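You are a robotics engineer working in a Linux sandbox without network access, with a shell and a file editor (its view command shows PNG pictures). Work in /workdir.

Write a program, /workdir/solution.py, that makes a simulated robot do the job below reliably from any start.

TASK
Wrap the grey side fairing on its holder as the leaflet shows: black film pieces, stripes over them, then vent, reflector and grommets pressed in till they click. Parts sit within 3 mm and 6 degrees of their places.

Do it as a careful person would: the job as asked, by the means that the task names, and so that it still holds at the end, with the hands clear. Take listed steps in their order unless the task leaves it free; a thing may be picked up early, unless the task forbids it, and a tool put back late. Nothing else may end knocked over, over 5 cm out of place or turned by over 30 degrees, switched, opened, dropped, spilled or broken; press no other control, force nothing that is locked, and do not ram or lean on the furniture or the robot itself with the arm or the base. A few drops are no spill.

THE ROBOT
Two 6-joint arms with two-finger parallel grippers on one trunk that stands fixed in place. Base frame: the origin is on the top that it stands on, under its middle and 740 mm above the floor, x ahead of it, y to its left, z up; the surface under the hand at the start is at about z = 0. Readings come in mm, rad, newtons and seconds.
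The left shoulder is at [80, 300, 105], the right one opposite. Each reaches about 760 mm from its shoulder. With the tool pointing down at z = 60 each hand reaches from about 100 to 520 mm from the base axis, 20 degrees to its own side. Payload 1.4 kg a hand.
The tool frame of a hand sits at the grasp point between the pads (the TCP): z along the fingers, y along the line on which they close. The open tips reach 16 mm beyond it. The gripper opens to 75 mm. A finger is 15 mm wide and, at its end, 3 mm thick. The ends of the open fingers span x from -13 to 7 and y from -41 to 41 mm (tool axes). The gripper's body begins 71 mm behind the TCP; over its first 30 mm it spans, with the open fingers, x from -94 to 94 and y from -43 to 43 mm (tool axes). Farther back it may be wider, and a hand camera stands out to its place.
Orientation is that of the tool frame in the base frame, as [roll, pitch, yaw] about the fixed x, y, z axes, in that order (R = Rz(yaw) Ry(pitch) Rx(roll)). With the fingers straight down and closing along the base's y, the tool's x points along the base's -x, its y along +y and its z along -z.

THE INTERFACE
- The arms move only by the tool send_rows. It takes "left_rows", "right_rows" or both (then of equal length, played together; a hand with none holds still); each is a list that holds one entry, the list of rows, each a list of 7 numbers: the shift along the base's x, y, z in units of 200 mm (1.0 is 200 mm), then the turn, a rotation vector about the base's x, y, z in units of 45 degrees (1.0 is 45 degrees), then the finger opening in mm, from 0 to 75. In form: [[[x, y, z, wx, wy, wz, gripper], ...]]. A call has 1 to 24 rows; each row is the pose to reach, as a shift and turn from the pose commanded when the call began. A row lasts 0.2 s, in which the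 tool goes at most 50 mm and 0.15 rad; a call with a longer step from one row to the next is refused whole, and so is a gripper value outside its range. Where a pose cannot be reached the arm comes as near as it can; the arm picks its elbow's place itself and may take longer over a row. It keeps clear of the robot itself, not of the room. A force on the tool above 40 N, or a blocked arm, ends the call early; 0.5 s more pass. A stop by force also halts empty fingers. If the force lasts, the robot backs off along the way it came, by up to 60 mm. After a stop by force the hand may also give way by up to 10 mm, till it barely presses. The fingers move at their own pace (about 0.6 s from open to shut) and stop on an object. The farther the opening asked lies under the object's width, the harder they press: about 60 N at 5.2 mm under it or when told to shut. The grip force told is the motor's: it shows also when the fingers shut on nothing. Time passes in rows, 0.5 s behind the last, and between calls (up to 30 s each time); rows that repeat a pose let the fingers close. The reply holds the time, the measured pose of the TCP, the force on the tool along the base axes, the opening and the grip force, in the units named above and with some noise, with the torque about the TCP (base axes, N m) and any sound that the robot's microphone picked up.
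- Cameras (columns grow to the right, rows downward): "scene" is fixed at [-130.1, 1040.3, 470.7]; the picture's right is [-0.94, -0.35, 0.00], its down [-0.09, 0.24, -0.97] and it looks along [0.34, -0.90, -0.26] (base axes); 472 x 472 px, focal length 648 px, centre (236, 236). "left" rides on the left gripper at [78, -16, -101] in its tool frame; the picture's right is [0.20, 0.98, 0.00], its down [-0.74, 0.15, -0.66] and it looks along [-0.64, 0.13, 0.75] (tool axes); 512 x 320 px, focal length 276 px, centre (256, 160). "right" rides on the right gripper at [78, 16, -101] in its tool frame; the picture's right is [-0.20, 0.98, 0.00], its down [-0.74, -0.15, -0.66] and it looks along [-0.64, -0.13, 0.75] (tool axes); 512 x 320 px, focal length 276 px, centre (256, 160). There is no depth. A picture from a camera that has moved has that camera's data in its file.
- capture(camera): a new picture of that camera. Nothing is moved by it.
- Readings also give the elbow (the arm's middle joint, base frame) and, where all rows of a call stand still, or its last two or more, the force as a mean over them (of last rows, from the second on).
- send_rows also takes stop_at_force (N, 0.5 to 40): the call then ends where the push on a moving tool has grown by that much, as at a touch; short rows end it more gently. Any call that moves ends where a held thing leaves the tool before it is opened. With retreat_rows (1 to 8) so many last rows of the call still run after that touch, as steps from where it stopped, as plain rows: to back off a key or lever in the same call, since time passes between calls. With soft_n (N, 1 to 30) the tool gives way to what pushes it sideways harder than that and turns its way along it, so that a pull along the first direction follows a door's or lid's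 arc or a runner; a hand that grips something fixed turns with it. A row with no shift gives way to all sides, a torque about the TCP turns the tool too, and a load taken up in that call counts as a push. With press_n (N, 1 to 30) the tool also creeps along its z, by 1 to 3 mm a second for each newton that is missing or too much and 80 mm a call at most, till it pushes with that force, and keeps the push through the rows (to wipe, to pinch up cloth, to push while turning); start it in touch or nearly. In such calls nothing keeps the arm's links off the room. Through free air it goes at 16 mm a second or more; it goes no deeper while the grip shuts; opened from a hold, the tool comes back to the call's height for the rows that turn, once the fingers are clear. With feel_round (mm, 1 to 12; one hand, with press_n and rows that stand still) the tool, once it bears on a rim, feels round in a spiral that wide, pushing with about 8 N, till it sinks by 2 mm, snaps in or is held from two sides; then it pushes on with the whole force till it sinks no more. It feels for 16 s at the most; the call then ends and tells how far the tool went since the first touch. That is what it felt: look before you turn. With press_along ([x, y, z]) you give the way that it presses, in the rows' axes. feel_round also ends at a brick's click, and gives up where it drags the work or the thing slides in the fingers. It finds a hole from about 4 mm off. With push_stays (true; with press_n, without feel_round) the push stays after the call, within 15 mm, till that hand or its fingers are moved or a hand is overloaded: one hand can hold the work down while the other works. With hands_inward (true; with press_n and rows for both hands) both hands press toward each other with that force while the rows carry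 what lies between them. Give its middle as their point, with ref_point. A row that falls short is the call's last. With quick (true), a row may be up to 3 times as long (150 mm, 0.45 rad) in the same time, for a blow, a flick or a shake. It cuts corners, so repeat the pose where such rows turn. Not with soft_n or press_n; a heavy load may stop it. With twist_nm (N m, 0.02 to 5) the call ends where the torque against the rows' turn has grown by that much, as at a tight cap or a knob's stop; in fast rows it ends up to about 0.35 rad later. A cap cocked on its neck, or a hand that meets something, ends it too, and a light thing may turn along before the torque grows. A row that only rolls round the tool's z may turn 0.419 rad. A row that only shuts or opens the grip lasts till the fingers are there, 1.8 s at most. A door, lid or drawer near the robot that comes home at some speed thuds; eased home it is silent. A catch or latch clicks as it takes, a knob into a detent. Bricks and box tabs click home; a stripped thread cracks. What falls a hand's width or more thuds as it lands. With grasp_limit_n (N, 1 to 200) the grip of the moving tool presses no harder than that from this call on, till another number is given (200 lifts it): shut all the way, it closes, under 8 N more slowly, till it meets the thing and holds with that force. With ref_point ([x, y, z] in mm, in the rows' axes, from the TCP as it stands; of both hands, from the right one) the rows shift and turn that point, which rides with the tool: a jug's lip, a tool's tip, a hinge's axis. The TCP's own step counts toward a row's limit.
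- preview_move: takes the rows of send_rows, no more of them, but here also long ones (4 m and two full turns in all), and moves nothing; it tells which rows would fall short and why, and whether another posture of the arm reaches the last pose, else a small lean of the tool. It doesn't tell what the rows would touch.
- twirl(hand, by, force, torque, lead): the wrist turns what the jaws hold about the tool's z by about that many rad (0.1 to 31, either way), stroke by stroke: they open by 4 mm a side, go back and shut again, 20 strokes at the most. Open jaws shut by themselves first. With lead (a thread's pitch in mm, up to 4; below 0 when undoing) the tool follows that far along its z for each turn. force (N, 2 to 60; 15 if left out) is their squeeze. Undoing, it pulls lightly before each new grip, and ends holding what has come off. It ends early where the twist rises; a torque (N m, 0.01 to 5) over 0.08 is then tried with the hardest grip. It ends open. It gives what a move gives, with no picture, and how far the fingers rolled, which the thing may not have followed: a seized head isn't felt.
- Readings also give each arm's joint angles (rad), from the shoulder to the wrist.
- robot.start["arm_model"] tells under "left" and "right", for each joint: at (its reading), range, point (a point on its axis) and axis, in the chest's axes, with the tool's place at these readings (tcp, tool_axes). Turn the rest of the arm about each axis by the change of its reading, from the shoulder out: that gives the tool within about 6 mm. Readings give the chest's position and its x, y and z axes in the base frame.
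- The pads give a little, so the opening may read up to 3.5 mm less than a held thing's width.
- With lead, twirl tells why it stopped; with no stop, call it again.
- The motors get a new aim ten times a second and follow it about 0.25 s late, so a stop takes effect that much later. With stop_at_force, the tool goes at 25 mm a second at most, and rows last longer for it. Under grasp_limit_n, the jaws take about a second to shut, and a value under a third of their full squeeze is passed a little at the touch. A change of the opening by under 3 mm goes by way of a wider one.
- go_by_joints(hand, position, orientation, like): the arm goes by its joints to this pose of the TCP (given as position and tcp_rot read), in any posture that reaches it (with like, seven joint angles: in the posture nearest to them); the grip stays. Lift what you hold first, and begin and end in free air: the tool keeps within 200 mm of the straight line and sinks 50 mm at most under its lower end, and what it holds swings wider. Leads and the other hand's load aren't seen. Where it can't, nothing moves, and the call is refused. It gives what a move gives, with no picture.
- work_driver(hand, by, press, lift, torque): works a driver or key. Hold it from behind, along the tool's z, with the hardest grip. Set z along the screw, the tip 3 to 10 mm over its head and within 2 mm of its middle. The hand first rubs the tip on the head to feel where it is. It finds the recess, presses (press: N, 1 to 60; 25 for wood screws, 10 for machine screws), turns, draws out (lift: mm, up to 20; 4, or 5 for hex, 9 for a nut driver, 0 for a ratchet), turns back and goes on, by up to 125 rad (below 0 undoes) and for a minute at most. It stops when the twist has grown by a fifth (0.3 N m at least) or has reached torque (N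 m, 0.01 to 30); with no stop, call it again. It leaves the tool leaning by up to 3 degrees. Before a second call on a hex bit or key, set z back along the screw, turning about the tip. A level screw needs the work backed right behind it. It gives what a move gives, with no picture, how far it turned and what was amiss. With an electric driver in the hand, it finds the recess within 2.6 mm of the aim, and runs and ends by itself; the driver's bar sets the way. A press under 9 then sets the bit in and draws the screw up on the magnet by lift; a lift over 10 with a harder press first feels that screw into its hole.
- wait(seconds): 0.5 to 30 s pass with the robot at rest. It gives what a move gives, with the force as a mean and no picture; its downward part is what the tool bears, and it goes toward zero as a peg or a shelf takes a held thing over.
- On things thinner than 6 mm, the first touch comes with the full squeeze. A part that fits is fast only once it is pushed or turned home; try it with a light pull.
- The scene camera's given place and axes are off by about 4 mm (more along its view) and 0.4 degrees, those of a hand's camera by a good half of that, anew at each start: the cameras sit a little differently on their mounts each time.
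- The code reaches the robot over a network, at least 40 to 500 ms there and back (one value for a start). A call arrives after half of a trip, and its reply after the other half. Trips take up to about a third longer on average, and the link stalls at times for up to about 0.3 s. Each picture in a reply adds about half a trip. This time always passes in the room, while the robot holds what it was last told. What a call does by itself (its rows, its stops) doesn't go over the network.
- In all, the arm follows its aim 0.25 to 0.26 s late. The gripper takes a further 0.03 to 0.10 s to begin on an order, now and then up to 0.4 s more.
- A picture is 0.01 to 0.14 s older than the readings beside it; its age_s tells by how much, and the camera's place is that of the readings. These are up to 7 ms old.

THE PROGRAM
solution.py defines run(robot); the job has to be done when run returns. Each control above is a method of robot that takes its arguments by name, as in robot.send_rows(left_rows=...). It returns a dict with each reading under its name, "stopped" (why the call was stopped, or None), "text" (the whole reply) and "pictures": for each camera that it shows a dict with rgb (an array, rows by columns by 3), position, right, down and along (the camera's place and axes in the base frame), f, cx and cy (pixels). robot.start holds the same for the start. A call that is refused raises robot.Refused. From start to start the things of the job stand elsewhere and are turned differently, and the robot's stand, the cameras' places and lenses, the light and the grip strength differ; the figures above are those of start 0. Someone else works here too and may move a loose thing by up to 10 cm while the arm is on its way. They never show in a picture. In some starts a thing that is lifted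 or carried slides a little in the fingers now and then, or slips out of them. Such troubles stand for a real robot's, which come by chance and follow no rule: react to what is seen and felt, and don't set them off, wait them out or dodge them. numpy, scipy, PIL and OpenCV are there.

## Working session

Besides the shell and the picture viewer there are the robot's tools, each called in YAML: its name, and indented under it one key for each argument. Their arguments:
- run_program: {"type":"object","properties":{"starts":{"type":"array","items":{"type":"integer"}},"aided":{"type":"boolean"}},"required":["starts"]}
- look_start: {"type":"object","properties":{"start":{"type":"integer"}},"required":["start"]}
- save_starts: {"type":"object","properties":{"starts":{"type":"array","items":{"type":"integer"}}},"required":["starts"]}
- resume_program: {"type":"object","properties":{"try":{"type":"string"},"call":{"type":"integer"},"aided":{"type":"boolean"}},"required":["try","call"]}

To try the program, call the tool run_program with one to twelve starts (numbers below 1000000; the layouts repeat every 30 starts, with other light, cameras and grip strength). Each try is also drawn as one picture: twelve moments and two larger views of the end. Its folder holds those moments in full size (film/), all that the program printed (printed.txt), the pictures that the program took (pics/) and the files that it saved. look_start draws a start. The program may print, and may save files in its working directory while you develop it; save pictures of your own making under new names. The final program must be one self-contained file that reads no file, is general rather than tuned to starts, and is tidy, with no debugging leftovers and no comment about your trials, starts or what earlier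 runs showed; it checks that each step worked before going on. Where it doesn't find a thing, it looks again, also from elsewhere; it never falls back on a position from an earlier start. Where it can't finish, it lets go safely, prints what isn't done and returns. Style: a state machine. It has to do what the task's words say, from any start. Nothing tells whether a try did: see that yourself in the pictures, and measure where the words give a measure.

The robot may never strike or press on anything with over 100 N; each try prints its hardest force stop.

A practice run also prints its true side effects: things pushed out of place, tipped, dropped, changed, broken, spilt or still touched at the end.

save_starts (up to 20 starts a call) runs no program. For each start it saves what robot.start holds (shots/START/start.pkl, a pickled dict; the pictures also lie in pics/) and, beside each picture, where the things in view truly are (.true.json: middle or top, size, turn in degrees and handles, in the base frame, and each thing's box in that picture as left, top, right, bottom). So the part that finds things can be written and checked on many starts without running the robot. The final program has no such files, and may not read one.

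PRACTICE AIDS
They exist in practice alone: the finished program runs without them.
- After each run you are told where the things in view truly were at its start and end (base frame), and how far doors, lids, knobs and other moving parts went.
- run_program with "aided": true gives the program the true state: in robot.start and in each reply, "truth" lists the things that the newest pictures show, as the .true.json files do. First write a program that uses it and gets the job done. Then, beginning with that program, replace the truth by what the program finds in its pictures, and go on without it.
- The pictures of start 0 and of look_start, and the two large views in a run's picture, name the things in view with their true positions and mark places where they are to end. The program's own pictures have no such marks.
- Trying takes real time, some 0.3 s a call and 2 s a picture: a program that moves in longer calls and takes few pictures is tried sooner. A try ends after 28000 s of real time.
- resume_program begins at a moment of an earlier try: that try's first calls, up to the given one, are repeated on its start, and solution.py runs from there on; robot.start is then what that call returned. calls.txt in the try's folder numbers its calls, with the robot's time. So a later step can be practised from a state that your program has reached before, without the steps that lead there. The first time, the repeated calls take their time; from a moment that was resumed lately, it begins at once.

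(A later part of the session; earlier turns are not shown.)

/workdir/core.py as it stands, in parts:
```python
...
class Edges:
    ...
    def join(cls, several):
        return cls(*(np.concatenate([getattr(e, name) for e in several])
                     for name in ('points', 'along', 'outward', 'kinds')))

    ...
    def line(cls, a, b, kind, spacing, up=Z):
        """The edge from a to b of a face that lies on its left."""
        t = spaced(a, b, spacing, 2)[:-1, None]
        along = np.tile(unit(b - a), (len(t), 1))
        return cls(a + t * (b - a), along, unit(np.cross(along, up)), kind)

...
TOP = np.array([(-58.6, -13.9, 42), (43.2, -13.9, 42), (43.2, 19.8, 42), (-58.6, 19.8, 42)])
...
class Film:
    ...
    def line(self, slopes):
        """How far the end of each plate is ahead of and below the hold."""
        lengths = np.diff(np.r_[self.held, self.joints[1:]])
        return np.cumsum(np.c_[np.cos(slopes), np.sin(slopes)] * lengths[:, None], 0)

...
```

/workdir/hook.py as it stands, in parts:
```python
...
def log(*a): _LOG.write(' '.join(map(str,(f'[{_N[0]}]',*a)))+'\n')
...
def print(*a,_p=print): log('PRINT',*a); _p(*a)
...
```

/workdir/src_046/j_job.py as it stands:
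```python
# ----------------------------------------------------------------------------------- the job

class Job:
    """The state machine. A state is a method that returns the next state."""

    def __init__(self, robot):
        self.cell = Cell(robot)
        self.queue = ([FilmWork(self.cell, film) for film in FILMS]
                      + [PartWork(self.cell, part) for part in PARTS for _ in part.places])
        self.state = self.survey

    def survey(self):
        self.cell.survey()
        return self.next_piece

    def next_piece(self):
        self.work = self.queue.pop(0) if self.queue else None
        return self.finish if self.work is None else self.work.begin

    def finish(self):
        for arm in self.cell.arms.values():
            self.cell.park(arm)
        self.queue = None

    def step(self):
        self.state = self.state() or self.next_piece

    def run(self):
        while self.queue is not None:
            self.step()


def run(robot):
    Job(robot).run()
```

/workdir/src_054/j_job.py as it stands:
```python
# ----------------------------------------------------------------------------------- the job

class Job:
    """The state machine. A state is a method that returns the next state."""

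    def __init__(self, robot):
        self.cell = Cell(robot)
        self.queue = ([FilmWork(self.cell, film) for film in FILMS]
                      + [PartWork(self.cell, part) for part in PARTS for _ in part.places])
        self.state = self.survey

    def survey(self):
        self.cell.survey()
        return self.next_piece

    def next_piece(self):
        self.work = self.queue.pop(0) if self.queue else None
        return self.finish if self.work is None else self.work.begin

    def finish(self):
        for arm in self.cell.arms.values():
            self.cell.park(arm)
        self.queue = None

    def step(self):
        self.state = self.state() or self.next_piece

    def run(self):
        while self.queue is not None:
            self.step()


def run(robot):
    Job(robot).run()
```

```bash
cd /workdir
cat > t_probe.py <<'E'
import re,sys
for run in sys.argv[1:]:
    print('==',run); line=''; k=0
    def out():
        if line: print(line[:LIM])
    LIM=330
    for l in open(f'runs/{run}/log.txt'):
        n=[float(x) for x in re.findall(r'-?\d+\.?\d*',l.split('] ',1)[-1])]
        if '] plan ' in l and 'cost' in l: out(); line=''; print(' ',' '.join(l.split()[:1]+l.split()[2:14]))
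        elif '] in_hand' in l: ih=' tips %.0f %.0f %.0f op %.0f '%(n[0],n[1],n[2],n[-1])
        elif 'STATE insert' in l: out(); line='   '+l.split()[0]+ih; k=0
        elif '] probe' in l:
            k+=1; last='%.1f,%.1f|%.0f%s '%(n[2],n[3],n[4],'S' if 'snap' in l else '')
            if k<=10: line+=last
        elif '] push' in l: line+='P%d/%.0f%s '%(-n[0],n[6],'S' if 'snap' in l else '')
        elif 'STATE press' in l: line+=f'#{k} {last if k>10 else ""}TOP '
        elif 'heard: ' in l: line+=l.split('heard: ')[1].strip()[:10]+' '
        elif 'Trouble:' in l or 'Error' in l: out(); line=''; print('  ',l.strip()[:90])
    out()
E
python3 t_probe.py 061_start{13,24,1,2,7,21,4,29,8,16,23} | cut -c1-260
```

```text
== 061_start13
  [152] vent left vent cost 11.0 lean 0 roll -12 op 38 pick
   [164] tips 20 1 3 op 17 -0.3,1.6|7 0.1,1.1|7 -0.1,0.8|7 0.6,0.3|7 0.1,0.7|7 -0.3,0.3|7 0.2,0.3|7 -1.8,-1.9|10 0.8,-4.6|10 0.9,-3.1|10 #17 -1.2,2.3|4 TOP snap 
  [201] reflector left reflector cost 0.4 lean -20 roll 0 op 39 pick
   [211] tips -1 -0 2 op 23 -0.4,0.8|6 1.3,0.9|6 -0.9,-0.5|5 2.0,-0.2|6 -0.7,-0.8|5 2.7,-2.2|5 -1.1,-1.4|5 1.5,-1.9|6 -0.1,2.6|5 -2.9,1.0|5 #43 5.9,1.5|1 TOP snap P4/8S 
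  [273] grommet right grommet 2 cost 0.1 lean -10 roll 0 op 34
   [285] tips -0 -0 -0 op 17 0.1,0.6|1 #1 TOP snap P2/9S 
  [305] grommet left grommet 3 cost 0.0 lean 0 roll 0 op 34
   [313] tips 0 2 2 op 18 0.0,0.1|1 #1 TOP snap P2/7S 
  [333] grommet left grommet 1 cost 0.1 lean -10 roll 0 op 33
   [343] tips 1 0 2 op 18 snap 0.0,0.3|0S 
== 061_start24
  [87] vent right vent cost 0.0 lean 0 roll 0 op 38 pick
   [98] tips 1 -0 2 op 23 -1.5,0.3|5 0.9,0.2|5 -0.8,-2.2|5 0.5,0.3|5 1.4,-2.2|5 -1.2,2.2|5 0.5,-1.8|5 -0.4,1.7|5 -1.1,-1.6|-0 #9 TOP snap 
  [125] reflector right None cost 1.4 lean 10 roll 0 op 39 pick
   [128] PRINT Trouble: the reflector is no longer where it was
  [134] reflector right None cost 0.8 lean 20 roll 0 op 39 pick
   [139] PRINT Trouble: the reflector is no longer where it was
  [145] reflector right None cost 1.4 lean 10 roll 0 op 39 pick
   [148] PRINT Trouble: the reflector is no longer where it was
  [154] reflector right None cost 1.3 lean 10 roll 0 op 39 pick
   [157] PRINT Trouble: the reflector is no longer where it was
  [163] reflector left None cost 0.9 lean 20 roll 0 op 39 pick
   [167] PRINT Trouble: the reflector is no longer where it was
== 061_start1
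  [63] vent left vent cost 1.4 lean 10 roll 0 op 38 pick
   [77] tips 1 -1 1 op 24 -1.4,0.7|2 0.4,-0.4|2 0.2,0.5|2 -0.9,-1.1|2 1.5,1.2|2 1.3,-1.0|2 -0.7,2.2|2 0.4,-2.2|2 -2.9,-0.3|2 2.2,-0.8|2 #17 -0.1,3.9|0 TOP P4/13 P7/13 P9/12 P12/12 P4/15 P7/14 P9/14 P12/14 P4/11 P7/11 P9/10 P12/10 P8/13 P12/12 P16/11 P20/11 P8/
  [164] reflector right reflector cost 0.1 lean -10 roll 0 op 39 pick
   [174] tips 0 -0 0 op 23 -0.1,-0.3|1 #1 TOP snap P4/9S 
  [197] grommet right grommet 2 cost 0.0 lean 0 roll 0 op 34
   [206] tips -1 1 2 op 18 0.0,-0.1|7 -1.8,1.0|7 3.1,0.1|1 #3 TOP snap 
  [227] grommet right grommet 3 cost 0.4 lean -20 roll 0 op 34
   [239] tips -0 -1 -0 op 18 -1.3,0.7|6 1.4,0.7|2 #2 TOP P2/9 snap P3/8S 
  [272] grommet left None cost 1.8 lean -110 roll 0 op 34 pick
   [276] PRINT Trouble: the grommet is no longer where it was
  [356] grommet left None cost 0.7 lean -100 roll 0 op 33 pick
  [380] grommet left None cost 2.2 lean -130 roll 0 op 34 pick
  [404] grommet left None cost 1.5 lean -120 roll 0 op 34 pick
  [427] grommet right None cost 3.3 lean -100 roll 0 op 33 pick
   [430] PRINT Trouble: the grommet is no longer where it was
  [437] grommet right grommet 1 cost 0.1 lean -10 roll 0 op 34
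   [448] tips -0 0 2 op 20 -0.9,1.5|4 0.4,-0.3|4 -0.9,-0.9|3 1.8,1.7|3 0.8,-0.8|3 -2.5,-0.4|4 0.7,1.5|4 -0.8,-3.5|3 3.2,-0.4|3 -1.6,1.5|3 
   [497] PRINT Trouble: the grommet does not find its hole
   [499] tips -1 0 2 op 20 0.4,0.9|3 -2.2,-1.5|2 0.5,-0.7|3 -0.3,1.5|4 -1.1,-0.8|3 1.6,-0.3|3 -2.5,1.4|3 0.1,-1.7|3 1.3,2.2|3 -0.7,-1.0|3 
   [548] PRINT Trouble: the grommet does not find its hole
   [550] tips -0 0 2 op 20 -1.2,1.1|2 1.7,-1.8|2 -0.2,0.9|2 0.6,-2.2|2 -0.7,1.6|2 0.4,-1.3|2 0.8,1.1|2 -1.4,-2.0|2 0.9,0.8|2 0.3,-0.9|2 #30 -2.7,-3.1|1 TOP P2/9 P3/6 P5/-4 P6/-9 snap P4/6S 
== 061_start2
  [70] vent left vent cost 4.2 lean -10 roll -12 op 38 pick
   [75] PRINT Trouble: a pose is out of reach of the left arm
  [83] vent left vent cost 4.5 lean -20 roll -12 op 38 pick
   [96] tips 1 0 7 op 13 5.1,1.7|7 3.6,0.7|6 1.2,0.6|6 0.5,0.1|6 0.1,0.3|6 -0.8,-1.1|6 -1.7,1.6|6 0.3,-1.2|6 -2.8,-0.1|6 -0.1,1.6|6 
   [145] PRINT Trouble: the vent does not find its hole
   [147] tips 1 0 7 op 13 2.4,-0.2|5 2.6,-0.6|6 1.4,0.0|5 0.5,-0.0|5 -1.0,0.3|5 -0.5,-1.0|5 0.2,-0.2|5 -0.1,3.1|6 -1.8,2.4|6 1.5,0.1|6 
   [195] PRINT Trouble: the vent does not find its hole
   [197] tips 1 0 7 op 13 2.2,1.3|6 1.5,-0.9|6 0.8,-0.7|6 -1.1,1.4|6 -0.3,-0.7|6 0.8,-0.4|6 0.6,2.2|6 -2.6,1.3|6 -1.0,0.5|6 -0.3,-2.1|5 
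   [245] PRINT Trouble: the vent does not find its hole
   [247] tips 1 0 7 op 13 1.4,0.8|6 0.8,-1.0|6 0.5,1.2|6 -0.3,1.3|6 0.8,-2.5|6 -1.4,0.1|6 0.4,-2.0|6 -0.7,-1.9|6 2.0,-2.0|6 -3.9,3.4|7 #29 -3.4,-2.2|3 TOP P4/9 P7/9 P9/8 P12/8 P4/7 P7/7 P9/6 P12/6 P4/11 P7/11 P9/10 P12/10 P8/9 P12/8 P16/7 P20/6 P8/7 P12/6 P16/
   [340] PRINT Trouble: the vent does not click
== 061_start7
  [70] vent right vent cost 0.0 lean 0 roll 0 op 38 pick
   [79] tips 0 -0 5 op 14 -2.2,2.4|-0 #1 TOP snap P4/6S 
  [99] reflector right reflector cost 0.6 lean 0 roll 0 op 39 pick
   [111] tips -1 -2 1 op 22 -1.1,0.4|1 -0.8,1.2|1 #2 TOP snap P4/9S 
  [134] grommet right grommet 2 cost 0.3 lean 10 roll 0 op 33
   [146] tips 0 -1 2 op 18 -1.4,0.4|-1 #1 TOP snap 
  [163] grommet right grommet 3 cost 0.0 lean 0 roll 0 op 33
   [172] tips -0 0 1 op 17 -1.3,-0.8|0 #1 TOP snap P2/9S 
  [232] grommet right grommet 1 cost 0.0 lean 0 roll 0 op 33
   [244] tips -3 -0 2 op 18 -1.0,-0.4|6 -0.5,1.1|0 #2 TOP snap 
== 061_start21
  [69] vent left vent cost 0.4 lean -10 roll 0 op 38 pick
   [80] PRINT Trouble: the vent was not taken
  [87] vent left vent cost 0.4 lean -20 roll 0 op 38 pick
   [104] tips 2 -2 9 op 23 1.0,-0.5|2 0.3,-0.3|2 0.3,0.8|2 -0.0,1.5|3 0.3,0.6|3 -1.1,0.3|3 -2.7,-2.1|6 -0.6,-2.1|6 3.7,1.8|3 -3.2,-2.5|6 
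   [153] PRINT Trouble: the vent does not find its hole
   [155] tips 3 -2 11 op 15 1.6,-0.3|4 0.9,-0.2|3 -1.1,-0.2|3 0.7,2.3|1 #4 TOP P4/5 P7/4 P9/4 P12/3 P4/7 P7/6 P9/6 P12/5 P4/4 P7/2 P9/2 P12/1 P8/4 snap P12/0S 
  [211] reflector right None cost 2.9 lean 20 roll 0 op 39 pick
   [214] PRINT Trouble: the reflector is no longer where it was
  [220] reflector right None cost 3.7 lean 20 roll 0 op 39 pick
   [223] PRINT Trouble: the reflector is no longer where it was
  [485] reflector right None cost 2.1 lean 20 roll 0 op 39 pick
   [488] PRINT Trouble: the reflector is no longer where it was
  [494] reflector right None cost 2.3 lean 30 roll 0 op 39 pick
  [689] reflector right None cost 1.1 lean -130 roll 0 op 39 pick
   [692] PRINT Trouble: the reflector is no longer where it was
  [740] reflector right None cost 3.9 lean -130 roll 0 op 32 pick
   [743] PRINT Trouble: the reflector is no longer where it was
== 061_start4
  [66] vent left vent cost 4.7 lean -10 roll -12 op 38 pick
   [75] tips -2 -1 9 op 15 2.0,2.7|3 0.7,0.3|5 -1.1,-0.6|5 -1.3,1.9|4 1.3,-1.1|4 -1.3,0.9|4 0.4,-2.2|5 0.2,3.4|4 2.7,-0.4|5 -0.4,2.3|4 
   [123] PRINT Trouble: the vent does not find its hole
   [125] tips -2 -1 9 op 14 0.8,1.9|5 1.1,1.6|5 0.4,-0.9|5 -1.7,-0.0|5 -0.1,0.8|5 2.2,-1.2|5 -1.4,-0.9|5 -2.4,2.4|5 1.8,-1.2|5 -0.9,-1.8|5 #24 1.0,4.5|1 TOP snap P4/5S 
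  [168] reflector right reflector cost 0.4 lean -20 roll 0 op 39 pick
   [181] tips -1 1 2 op 21 0.7,0.1|4 -1.6,0.0|4 0.7,-0.8|4 -0.6,1.9|4 -0.1,-1.3|4 0.8,1.7|4 1.4,-0.2|4 -1.6,-1.0|4 -1.8,0.9|4 2.0,-3.4|4 
   [229] PRINT Trouble: the reflector does not find its hole
   [231] tips -1 1 2 op 21 0.6,0.7|4 -1.2,-0.3|4 1.6,-1.3|4 -1.3,-0.6|4 -1.1,2.1|4 1.0,-1.9|4 2.0,0.1|4 0.2,1.9|4 0.6,-1.3|4 -3.1,1.2|4 
   [280] PRINT Trouble: the reflector does not find its hole
   [282] tips -1 1 2 op 21 -0.6,0.9|4 1.4,0.0|4 -0.9,0.1|4 0.4,-1.6|4 0.8,2.5|4 -0.9,-1.9|4 0.9,1.0|4 -4.2,-0.5|5 -0.4,1.1|4 2.5,-2.2|5 
   [330] PRINT Trouble: the reflector does not find its hole
   [332] tips -1 1 2 op 21 -0.2,1.1|4 0.2,-0.0|4 -0.5,0.3|4 0.4,-1.2|4 -2.2,-1.0|4 2.8,0.2|4 1.2,1.3|4 -2.3,1.7|4 -0.3,-1.4|4 1.7,-2.2|4 
   [380] PRINT Trouble: the reflector does not find its hole
   [382] tips -1 1 2 op 21 -0.5,-0.5|4 1.4,1.6|4 0.2,-0.5|4 -1.7,1.9|4 0.7,1.4|4 1.9,-0.9|4 -3.6,-0.5|4 0.9,-2.0|4 -3.0,1.1|4 -0.4,-2.5|4 
   [431] PRINT Trouble: the reflector does not find its hole
== 061_start29
  [92] vent left vent cost 0.5 lean -20 roll 0 op 38 pick
   [103] tips 1 0 6 op 20 1.2,-1.3|3 -0.9,-1.1|2 0.3,2.0|8 -0.1,-1.2|3 #4 TOP P4/9 P7/8 P9/8 P12/7 P4/7 P7/6 P9/5 P12/4 P4/11 P7/10 P9/9 P12/9 P8/8 P12/7 P16/6 P20/4 P8/5 P12/5 P16/3 P20/2 P8/10 P12/9 P16/8 P20/5 
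   [173] PRINT Trouble: the vent does not click
  [173] vent right vent cost 0.0 lean 0 roll 0 op 38 pick
   [187] tips 1 -2 7 op 20 0.4,-1.1|-1 #1 TOP P4/3 P7/-7 P9/-7 P12/-7 P4/-5 P7/-7 P9/-7 P12/-8 P4/7 P7/7 P9/7 P12/6 P8/-7 P12/-7 P16/-8 P20/-8 P8/-7 P12/-8 P16/-8 P20/-8 P8/-7 P12/-7 P16/-8 P20/-8 
   [248] PRINT Trouble: the vent does not click
  [248] vent right vent cost 0.0 lean 0 roll 0 op 38 pick
   [251] PRINT Trouble: the vent is no longer where it was
   [724] PRINT Trouble: no loose vent is to be seen
   [1210] PRINT Trouble: no loose vent is to be seen
== 061_start8
  [61] vent left vent cost 0.1 lean -10 roll 0 op 38 pick
   [71] tips 4 0 1 op 24 2.0,1.8|2 0.8,0.1|5 -1.7,1.0|5 0.2,-0.2|5 -0.3,0.1|5 -0.6,-1.8|5 0.7,2.0|4 1.5,-1.1|5 -2.4,-0.5|5 0.1,1.8|3 #12 1.9,2.0|1 TOP snap P4/12S 
  [109] reflector left reflector cost 0.4 lean -20 roll 0 op 39 pick
   [121] tips 0 -0 2 op 22 0.8,1.5|6 -0.6,-0.1|6 1.8,0.3|6 -1.0,-0.7|6 1.4,-1.6|7 -2.1,2.4|6 -0.9,1.7|6 0.3,-2.6|6 0.6,-0.7|6 -3.4,-0.5|6 #13 2.9,2.3|0 TOP snap P4/10S 
  [156] grommet right grommet 2 cost 0.0 lean 0 roll 0 op 33
   [166] tips -0 2 1 op 17 0.2,0.6|5 1.1,-1.5|5 -0.3,0.5|4 -0.2,-1.2|5 -2.5,0.8|6 2.1,-0.9|6 0.4,2.1|6 -0.2,-1.3|4 1.8,1.8|6 -1.1,-1.2|3 
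   [214] PRINT Trouble: the grommet does not find its hole
   [216] tips -0 2 1 op 17 0.8,0.5|6 -0.8,-0.5|5 0.8,1.2|6 1.9,-2.2|6 -1.7,1.1|2 #5 TOP snap P2/8S 
  [270] grommet right None cost 0.4 lean -90 roll 0 op 34 pick
  [287] grommet right None cost 1.9 lean -90 roll 0 op 34 pick
  [304] grommet right None cost 1.1 lean -90 roll 0 op 33 pick
  [320] grommet right None cost 4.6 lean -90 roll 0 op 33 pick
  [336] grommet right None cost 4.1 lean -120 roll 0 op 27 pick
  [356] grommet right None cost 3.6 lean -90 roll 0 op 34 pick
  [372] grommet right None cost 4.7 lean -90 roll 0 op 33 pick
  [389] grommet right None cost 1.0 lean -90 roll 0 op 33 pick
  [406] grommet right None cost 3.6 lean -90 roll 0 op 27 pick
  [422] grommet right None cost 1.0 lean -90 roll 0 op 33 pick
  [438] grommet right None cost 0.8 lean -90 roll 0 op 33 pick
  [454] grommet right None cost 4.0 lean -90 roll 0 op 27 pick
  [471] grommet right None cost 1.5 lean -90 roll 0 op 33 pick
  [488] grommet right None cost 0.8 lean -100 roll 0 op 33 pick
  [508] grommet right None cost 1.9 lean -90 roll 0 op 34 pick
  [528] grommet right None cost 0.8 lean -90 roll 0 op 33 pick
  [545] grommet right None cost 1.2 lean -90 roll 0 op 33 pick
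  [561] grommet right None cost 0.3 lean -100 roll 0 op 33 pick
  [580] grommet right None cost 2.6 lean -90 roll 0 op 34 pick
  [597] grommet right None cost 2.0 lean -90 roll 0 op 33 pick
  [613] grommet right None cost 0.8 lean -100 roll 0 op 33 pick
  [631] grommet right None cost 4.1 lean -90 roll 0 op 27 pick
  [650] grommet right None cost 3.5 lean -90 roll 0 op 27 pick
  [667] grommet right None cost 1.5 lean -90 roll 0 op 33 pick
  [683] grommet right None cost 4.7 lean -90 roll 0 op 33 pick
  [699] grommet right None cost 0.8 lean -100 roll 0 op 33 pick
  [716] grommet right None cost 0.7 lean -90 roll 0 op 33 pick
  [732] grommet right None cost 1.5 lean -90 roll 0 op 33 pick
  [748] grommet right None cost 5.7 lean 30 roll -12 op 33 pick
  [765] grommet right None cost 0.4 lean -70 roll 0 op 33 pick
  [785] grommet right grommet 3 cost 0.0 lean 0 roll 0 op 34
   [794] tips -0 -0 0 op 17 0.7,-0.2|4 -2.3,-1.2|6 0.6,-0.8|-0 #3 TOP snap P2/8S 
== 061_start16
  [130] vent left None cost 0.0 lean 0 roll 0 op 38 pick
  [146] vent right vent cost 1.2 lean -20 roll 0 op 38 pick
   [159] tips -3 -0 4 op 22 -1.2,-0.9|4 -0.5,2.1|5 1.3,-1.1|4 -0.1,-1.0|3 -0.5,2.5|5 0.5,2.3|5 1.1,-1.4|5 0.1,2.2|5 1.1,-1.6|5 -1.2,2.1|5 #13 -2.4,-0.2|1 TOP snap P4/8S 
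  [193] reflector right reflector cost 0.4 lean -20 roll 0 op 39 pick
   [207] tips 2 1 3 op 23 -0.8,-0.1|2 0.9,1.3|2 0.1,-0.9|2 1.5,-0.5|2 -1.5,1.0|2 -1.7,-2.2|2 0.3,2.7|2 -0.0,-2.5|2 -2.2,0.2|2 3.2,1.3|2 #29 1.8,4.1|1 TOP snap 
  [255] grommet right grommet 2 cost 0.0 lean 0 roll 0 op 34
   [268] tips 2 -0 6 op 18 0.5,0.3|0 #1 TOP snap 
  [287] grommet right grommet 3 cost 0.0 lean 0 roll 0 op 34
   [295] tips 1 -1 1 op 17 0.1,-0.4|-0 #1 TOP snap P2/7S 
  [313] grommet right None cost 0.3 lean -80 roll 0 op 34 pick
  [329] grommet right None cost 0.1 lean -90 roll 0 op 34 pick
  [346] grommet right None cost 0.3 lean -100 roll 0 op 34 pick
  [362] grommet right None cost 0.8 lean -100 roll 0 op 33 pick
  [378] grommet right None cost 0.7 lean -100 roll 0 op 34 pick
  [394] grommet right None cost 0.9 lean -100 roll 0 op 33 pick
  [410] grommet right None cost 0.5 lean -100 roll 0 op 34 pick
  [426] grommet right None cost 0.9 lean -100 roll 0 op 33 pick
  [443] grommet right None cost 1.1 lean -100 roll 0 op 33 pick
  [460] grommet right None cost 1.3 lean -110 roll 0 op 33 pick
  [476] grommet right None cost 0.6 lean -110 roll 0 op 34 pick
  [492] grommet right None cost 0.6 lean -110 roll 0 op 34 pick
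  [508] grommet right None cost 0.9 lean -110 roll 0 op 34 pick
  [524] grommet right None cost 0.7 lean -110 roll 0 op 34 pick
  [540] grommet right None cost 0.6 lean -110 roll 0 op 34 pick
  [556] grommet right None cost 0.7 lean -110 roll 0 op 34 pick
  [573] grommet right None cost 0.7 lean -80 roll 0 op 33 pick
  [589] grommet right None cost 0.2 lean -100 roll 0 op 34 pick
  [606] grommet right None cost 0.7 lean -110 roll 0 op 34 pick
  [622] grommet right None cost 0.8 lean -110 roll 0 op 34 pick
  [638] grommet right None cost 0.8 lean -110 roll 0 op 34 pick
  [655] grommet right None cost 0.6 lean -110 roll 0 op 34 pick
  [671] grommet right None cost 0.7 lean -110 roll 0 op 34 pick
  [687] grommet right None cost 0.7 lean -110 roll 0 op 34 pick
  [705] grommet right None cost 0.7 lean -110 roll 0 op 34 pick
  [721] grommet right None cost 0.8 lean -110 roll 0 op 34 pick
  [738] grommet right None cost 0.6 lean -110 roll 0 op 34 pick
  [754] grommet right None cost 0.6 lean -110 roll 0 op 34 pick
  [770] grommet right None cost 0.7 lean -110 roll 0 op 34 pick
  [786] grommet right None cost 0.9 lean -110 roll 0 op 34 pick
  [802] grommet right None cost 0.7 lean -110 roll 0 op 34 pick
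  [818] grommet right None cost 0.6 lean -110 roll 0 op 34 pick
  [835] grommet right None cost 0.6 lean -110 roll 0 op 34 pick
  [853] grommet right None cost 0.9 lean -110 roll 0 op 34 pick
  [869] grommet right None cost 1.0 lean -110 roll 0 op 34 pick
  [885] grommet right None cost 0.8 lean -110 roll 0 op 34 pick
  [901] grommet right None cost 0.5 lean -80 roll 0 op 33 pick
  [917] grommet right None cost 0.2 lean -100 roll 0 op 34 pick
  [933] grommet right None cost 0.8 lean -110 roll 0 op 34 pick
  [949] grommet right None cost 0.4 lean -80 roll 0 op 33 pick
  [965] grommet right None cost 0.2 lean -100 roll 0 op 34 pick
  [981] grommet right None cost 0.7 lean -110 roll 0 op 34 pick
  [997] grommet right None cost 0.7 lean -110 roll 0 op 34 pick
  [1013] grommet right None cost 0.7 lean -110 roll 0 op 34 pick
  [1030] grommet right None cost 0.7 lean -110 roll 0 op 34 pick
  [1047] grommet right None cost 0.4 lean -80 roll 0 op 33 pick
  [1063] grommet right None cost 1.4 lean -100 roll 0 op 33 pick
  [1079] grommet right None cost 0.8 lean -110 roll 0 op 33 pick
  [1095] grommet right None cost 0.6 lean -110 roll 0 op 34 pick
  [1112] grommet right None cost 0.6 lean -110 roll 0 op 34 pick
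  [1128] grommet right None cost 0.6 lean -110 roll 0 op 34 pick
  [1144] grommet right None cost 0.8 lean -110 roll 0 op 34 pick
  [1160] grommet right None cost 3.6 lean -80 roll 0 op 26 pick
  [1177] grommet right None cost 1.0 lean -100 roll 0 op 33 pick
  [1195] grommet right None cost 0.8 lean -110 roll 0 op 34 pick
  [1211] grommet right None cost 0.7 lean -110 roll 0 op 34 pick
  [1227] grommet right None cost 0.6 lean -110 roll 0 op 34 pick
  [1243] grommet right None cost 0.9 lean -110 roll 0 op 34 pick
  [1259] grommet right None cost 0.8 lean -110 roll 0 op 34 pick
   [1270] PRINT Trouble: the right arm was stopped on its way
== 061_start23
  [79] vent right vent cost 0.1 lean 0 roll 0 op 38 pick
   [91] tips 0 -0 4 op 22 -1.1,0.5|3 1.6,-0.3|3 0.6,-0.4|3 0.7,0.2|2 -2.1,-1.7|4 -0.2,1.1|3 -0.4,-0.5|3 0.5,-2.6|3 1.6,3.6|3 1.9,0.7|3 #34 -5.3,-0.1|-1 TOP snap 
  [144] reflector right reflector cost 0.3 lean 10 roll 0 op 39 pick
   [158] tips -0 -1 1 op 23 0.0,0.7|9 0.2,-0.9|8 -2.0,0.8|9 2.4,1.3|9 -0.8,-1.9|1 #5 TOP snap 
  [181] grommet right grommet 2 cost 1.2 lean -30 roll 0 op 33
   [196] tips 0 -2 2 op 17 -1.2,-0.5|6 1.2,-0.3|6 -0.5,1.6|5 -0.7,-0.5|5 -0.3,0.5|4 0.8,-3.1|6 1.5,2.4|4 0.6,-2.3|5 2.2,0.2|6 -2.2,2.5|5 #11 -1.3,-3.8|1 TOP snap 
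  [225] grommet right grommet 3 cost 0.0 lean 0 roll 0 op 33
   [234] tips -1 -1 2 op 17 -0.8,-1.8|0 #1 TOP P2/7 snap P3/6S 
```

```bash
cd /workdir && cat hook.py && cat src/j_job.py && cat x_part.py x_all.py
```

```text
# ---- dev hook (not in the final program)
import pickle as _pk, sys as _sys, time as _time, traceback as _tb, types as _ty, io as _io
np.set_printoptions(precision=2,suppress=True,linewidth=200)
_REC=[]; _LOG=open('log.txt','w',buffering=1); _N=[0]; _CK={}
def log(*a): _LOG.write(' '.join(map(str,(f'[{_N[0]}]',*a)))+'\n')
class _Robot:
    def __init__(s,r): s.r=r; s.start=r.start; s.Refused=r.Refused; _REC.append(('start',{},r.start))
    def __getattr__(s,name):
        def call(**k):
            o=getattr(s.r,name)(**k); _REC.append((name,k,o)); _N[0]+=1
            if name!='capture':
                extra=[l for l in o['text'].split('\n') if l and not l.startswith(('stops so far','t:','left_','right_','chest','left joints','right joints'))]
                if extra and name!='preview_move': log('  !',name,[a for a in k if 'rows' in a],' | '.join(extra)[:300])
            return o
        return call
class _P(_pk.Pickler):
    def persistent_id(s,o):
        if isinstance(o,type) and o.__name__=='Refused': return ('refused',)
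        if isinstance(o,_Robot): return 'robot'
        if isinstance(o,Film): return ('film',FILMS.index(o))
        if isinstance(o,type) and globals().get(o.__name__) is o and o is not Rotation: return ('class',o.__name__)
        if isinstance(o,Part): return ('part',PARTS.index(o))
def _dump(o): b=_io.BytesIO(); _P(b).dump(o); return b.getvalue()
def _load(b,robot):
    class U(_pk.Unpickler):
        def persistent_load(s,p): return robot if p=='robot' else robot.Refused if p[0]=='refused' else FILMS[p[1]] if p[0]=='film' else PARTS[p[1]] if p[0]=='part' else globals()[p[1]]
    return U(_io.BytesIO(b)).load()
def dev(main):
    def run(robot):
        t=_time.process_time()
        try: main(_Robot(robot))
        except Exception: log(_tb.format_exc()); print('DEV CRASH')
        finally: log('cpu',_time.process_time()-t); _pk.dump(_REC,open('rec.pkl','wb')); _pk.dump(_CK,open('ck.pkl','wb'))
    return run
def watch(owner,name,say):
    f=getattr(owner,name) if not isinstance(owner,dict) else owner[name]
    def g(*a,**k):
        r=f(*a,**k); say(r,*a,**k); return r
    g.__name__=name
    if isinstance(owner,dict): owner[name]=g
    else: setattr(owner,name,g)
def _st(T): return step_of(T)*[1,1,1,57.3,57.3,57.3]
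_fit0=Fit.__init__
def _fit(s,views,e,pose,spread,reaches):
    _fit0(s,views,e,pose,spread,reaches); log('   fit',_sys._getframe(1).f_code.co_name,f'{s.found}/{s.seen}',_st(inv(pose)@s.pose))
Fit.__init__=_fit
def print(*a,_p=print): log('PRINT',*a); _p(*a)
def make_job(robot):
    if not RESUME: return Job(robot)
    ck=_pk.load(open(f'/workdir/runs/{RESUME[0]}/ck.pkl','rb')); _N[0]=RESUME[1]
    return _load(ck[RESUME[1]],robot)
def drive(job,stop=lambda name,piece: False):
    _JOB[:]=[job]
    while job.state!=job.end:
        name,piece=job.state.__name__,getattr(job.state.__self__,'name','')
        _CK[_N[0]]=_dump(job)
        if name not in ('steer','lower'): log('STATE',name,piece,'t',job.cell.arms['left'].reply['t'])
        if stop(name,piece): break
        job.step()
watch(FilmWork,'plan',lambda r,s: log('plan',s.name,'pitch',np.degrees(s.pitches).round(),'roll',np.sign(s.rolls),'skew %.0f'%np.degrees(s.skew),'side',s.side,'angle %.0f'%np.degrees(s.angle)))
def _meas(r,s,v,ex):
    if not r: log('measure FAILED'); return
    f=s.film; h=f.hold; tip=vec(f.length/2,0,0); ta=f.bent(s.shape,tip)-f.bent(ex,tip); tb=f.bent(s.shape,h)-f.bent(ex,h)
    if not ex[4:].any(): log('FINAL',s.name,'x y deg',s.shape[:3]*(1,1,57.3),'corner %.1f'%norm(f.bent(s.shape,f.outline)-f.outline).max(),'col',np.percentile(v.colours(v.project(apply(s.fairing@f.target,f.bent(s.shape,f.spots(5,3))))),(10,50,90),axis=1).T.ravel().round(1)); return
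    log('meas S%.2f r%d'%(s.share,s.looks),'tip %5.1f %5.1f'%tuple(ta[:2]),'tab %5.1f %5.1f %5.1f'%tuple(tb),'hd %4.1f'%np.degrees(s.shape[2]),'sl %2.0f'%np.degrees(s.shape[-1]),'off',s.offset.round(1),'skew %.0f'%np.degrees(s.skew),'F' if s.fairing is not s.cell.fairing else '-')
watch(FilmWork,'measure',_meas)
def _blk(s,spread,f=FilmWork.see_block):
    a=s.tools()[PINCHING]; r=f(s,spread); b=s.tools()[PINCHING]; B=s.cell.blocks[s.holder.hand][:3,:3]
    log('see_block',r,'moved',(place(b)-place(a))@B,'tool off',(place(s.holder.tool)-place(b))@B); return r
FilmWork.see_block=_blk
watch(FilmWork,'dab',lambda r,s,a,tools: log('dab',a.hand,len(tools),'off',(place(a.tool)-place(tools[-1]))@(s.cell.fairing@s.lying)[:3,:3],'lean %.0f'%np.degrees(np.arccos(-tools[0][:3,2]@(s.cell.fairing@s.lying)[:3,2])),'force',a.force))
_LAG=[]
watch(Arm,'lag',lambda r,s: _LAG.append(int(round(norm(r)))) if _sys._getframe(2).f_code.co_name=='peel' else None)
watch(FilmWork,'peel',lambda r,s: (log('lags',_LAG),_LAG.clear()))
def variant():
    import os,re
    log('cwd',os.getcwd()); m=re.search(r'start(\d+)',os.getcwd())
    if m and not RESUME: return int(m.group(1))//30
    for k in range(100):
        try: os.mkdir(f'/workdir/cnt/{k}'); return k
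        except FileExistsError: pass
def half_survey(c,hand):
    for arm in c.arms.values():
        up = shift(75 * Z) @ arm.tool; outward = unit(np.cross(Z, place(up) - shoulder(arm.hand)))
        arm.glide(frame(place(up), up[:3, 0], apply(turn(outward, deg(-20)), -Z)))
    arm=c.arms[hand]; c.park(arm.other); c.calibrate(arm); c.find_block(arm); del c.bench.solids['unknown']
watch(Search,'examine',lambda r,s,part,p: log('examine',part.name,p.round(),None if r is None else (place(r).round(1),'tilt %.0f'%np.degrees(np.arccos(min(1,r[2,2]))))))
watch(Search,'scan',lambda r,s,a,b: log('scan unseen',s.unseen.sum(),[(x[1].name[0],*x[0][:2].round().astype(int).tolist(),round(float(x[2]),1)) for x in s.blobs]))
watch(PartWork,'plan',lambda r,s: log('plan',s.name,s.arm.hand,s.hole,'cost %.1f lean %.0f roll %.0f op %.0f'%(s.pick.cost,np.degrees(s.pick.lean),np.degrees(s.pick.roll),s.pick.opening),'pick z',s.taking[:3,2],'x',s.taking[:3,0],'place z',(s.goal@s.grasp)[:3,2],'x',(s.goal@s.grasp)[:3,0],place(s.goal).round()))
watch(PartWork,'in_hand',lambda r,s,v: log('in_hand','tips',place(s.grasp),'z',s.grasp[:3,2],'opening',s.arm.opening))
_JOB=[]
def _pushlog(r,s,f,*a,**k):
    w=_JOB[0].queue[0]
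    if f.any(): log('push',f[2],'force',s.force,'part-goal',place(inv(w.goal)@s.tool@inv(w.grasp)),'op',s.opening,s.heard)
watch(Arm,'push',_pushlog)
watch(PartWork,'probe',lambda r,s,o,h: log('probe',o[:2],'->',r,'turn',np.degrees(rotvec(inv(s.goal)@s.arm.tool@inv(s.grasp))),'F',s.arm.force,s.arm.heard))
watch(FilmWork,'rock_loose',lambda r,s,t: log('rock_loose',r,'lag %.1f'%norm(s.holder.lag())))
def _letgo(s,away,f=FilmWork.let_go):
    s.holder.snap(); f(s,away); log('let_go lag',s.holder.lag()@s.target[:3,:3],'helper',s.helper.lag()@s.target[:3,:3]); s.holder.snap()
FilmWork.let_go=_letgo
def _peel(s,f=FilmWork.peel):
    r=f(s); return r
def _pinch(s,f=FilmWork.pinch):
    r=f(s); s.holder.snap(); return r
_pinch.__name__='pinch'; FilmWork.pinch=_pinch
# ----------------------------------------------------------------------------------- the job

TRIES = 5


class Job:
    """The state machine. A state is a method that returns the next state, or None when its work is done.

    A state that fails raises Trouble. Its work then names the state to go on with, a few times.
    """

    def __init__(self, robot):
        self.cell, self.refused = Cell(robot), robot.Refused
        self.queue = ([Survey(self.cell)] + [FilmWork(self.cell, film) for film in FILMS]
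                      + [PartWork(self.cell, part) for part in PARTS for _ in part.places])
        self.state, self.troubles = self.queue[0].begin, []

    def next_work(self):
        del self.queue[0]
        self.troubles = []
        return self.queue[0].begin if self.queue else self.finish

    def give_up(self):
        with contextlib.suppress(Trouble, self.refused):
            self.queue[0].give_up(self.troubles[-1])
        self.cell.faults += [f'the {work.name} is not done' for work in self.queue]
        return self.finish

    def finish(self):
        """Takes the hands clear, and tells how it went."""
        for arm in self.cell.arms.values():
            arm.claim = []
            with contextlib.suppress(Trouble, self.refused):
                self.cell.park(arm)
        print('Amiss: ' + '; '.join(self.cell.faults) if self.cell.faults else 'The fairing is wrapped and fitted.')
        return self.end

    def end(self):
        """The last state."""

    def step(self):
        try:
            self.state = self.state() or self.next_work
        except (Trouble, self.refused) as trouble:
            print(f'Trouble: {trouble}')
            self.troubles.append(self.state)
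            self.state = self.queue[0].recovery(self.state) if len(self.troubles) < TRIES else self.give_up

    def run(self):
        while self.state != self.end:
            self.step()


def run(robot):
    Job(robot).run()

@dev
def run(robot):
    job=make_job(robot)
    if not RESUME: job.queue[1:]=job.queue[7:]
    drive(job)
@dev
def run(robot): drive(make_job(robot))
```

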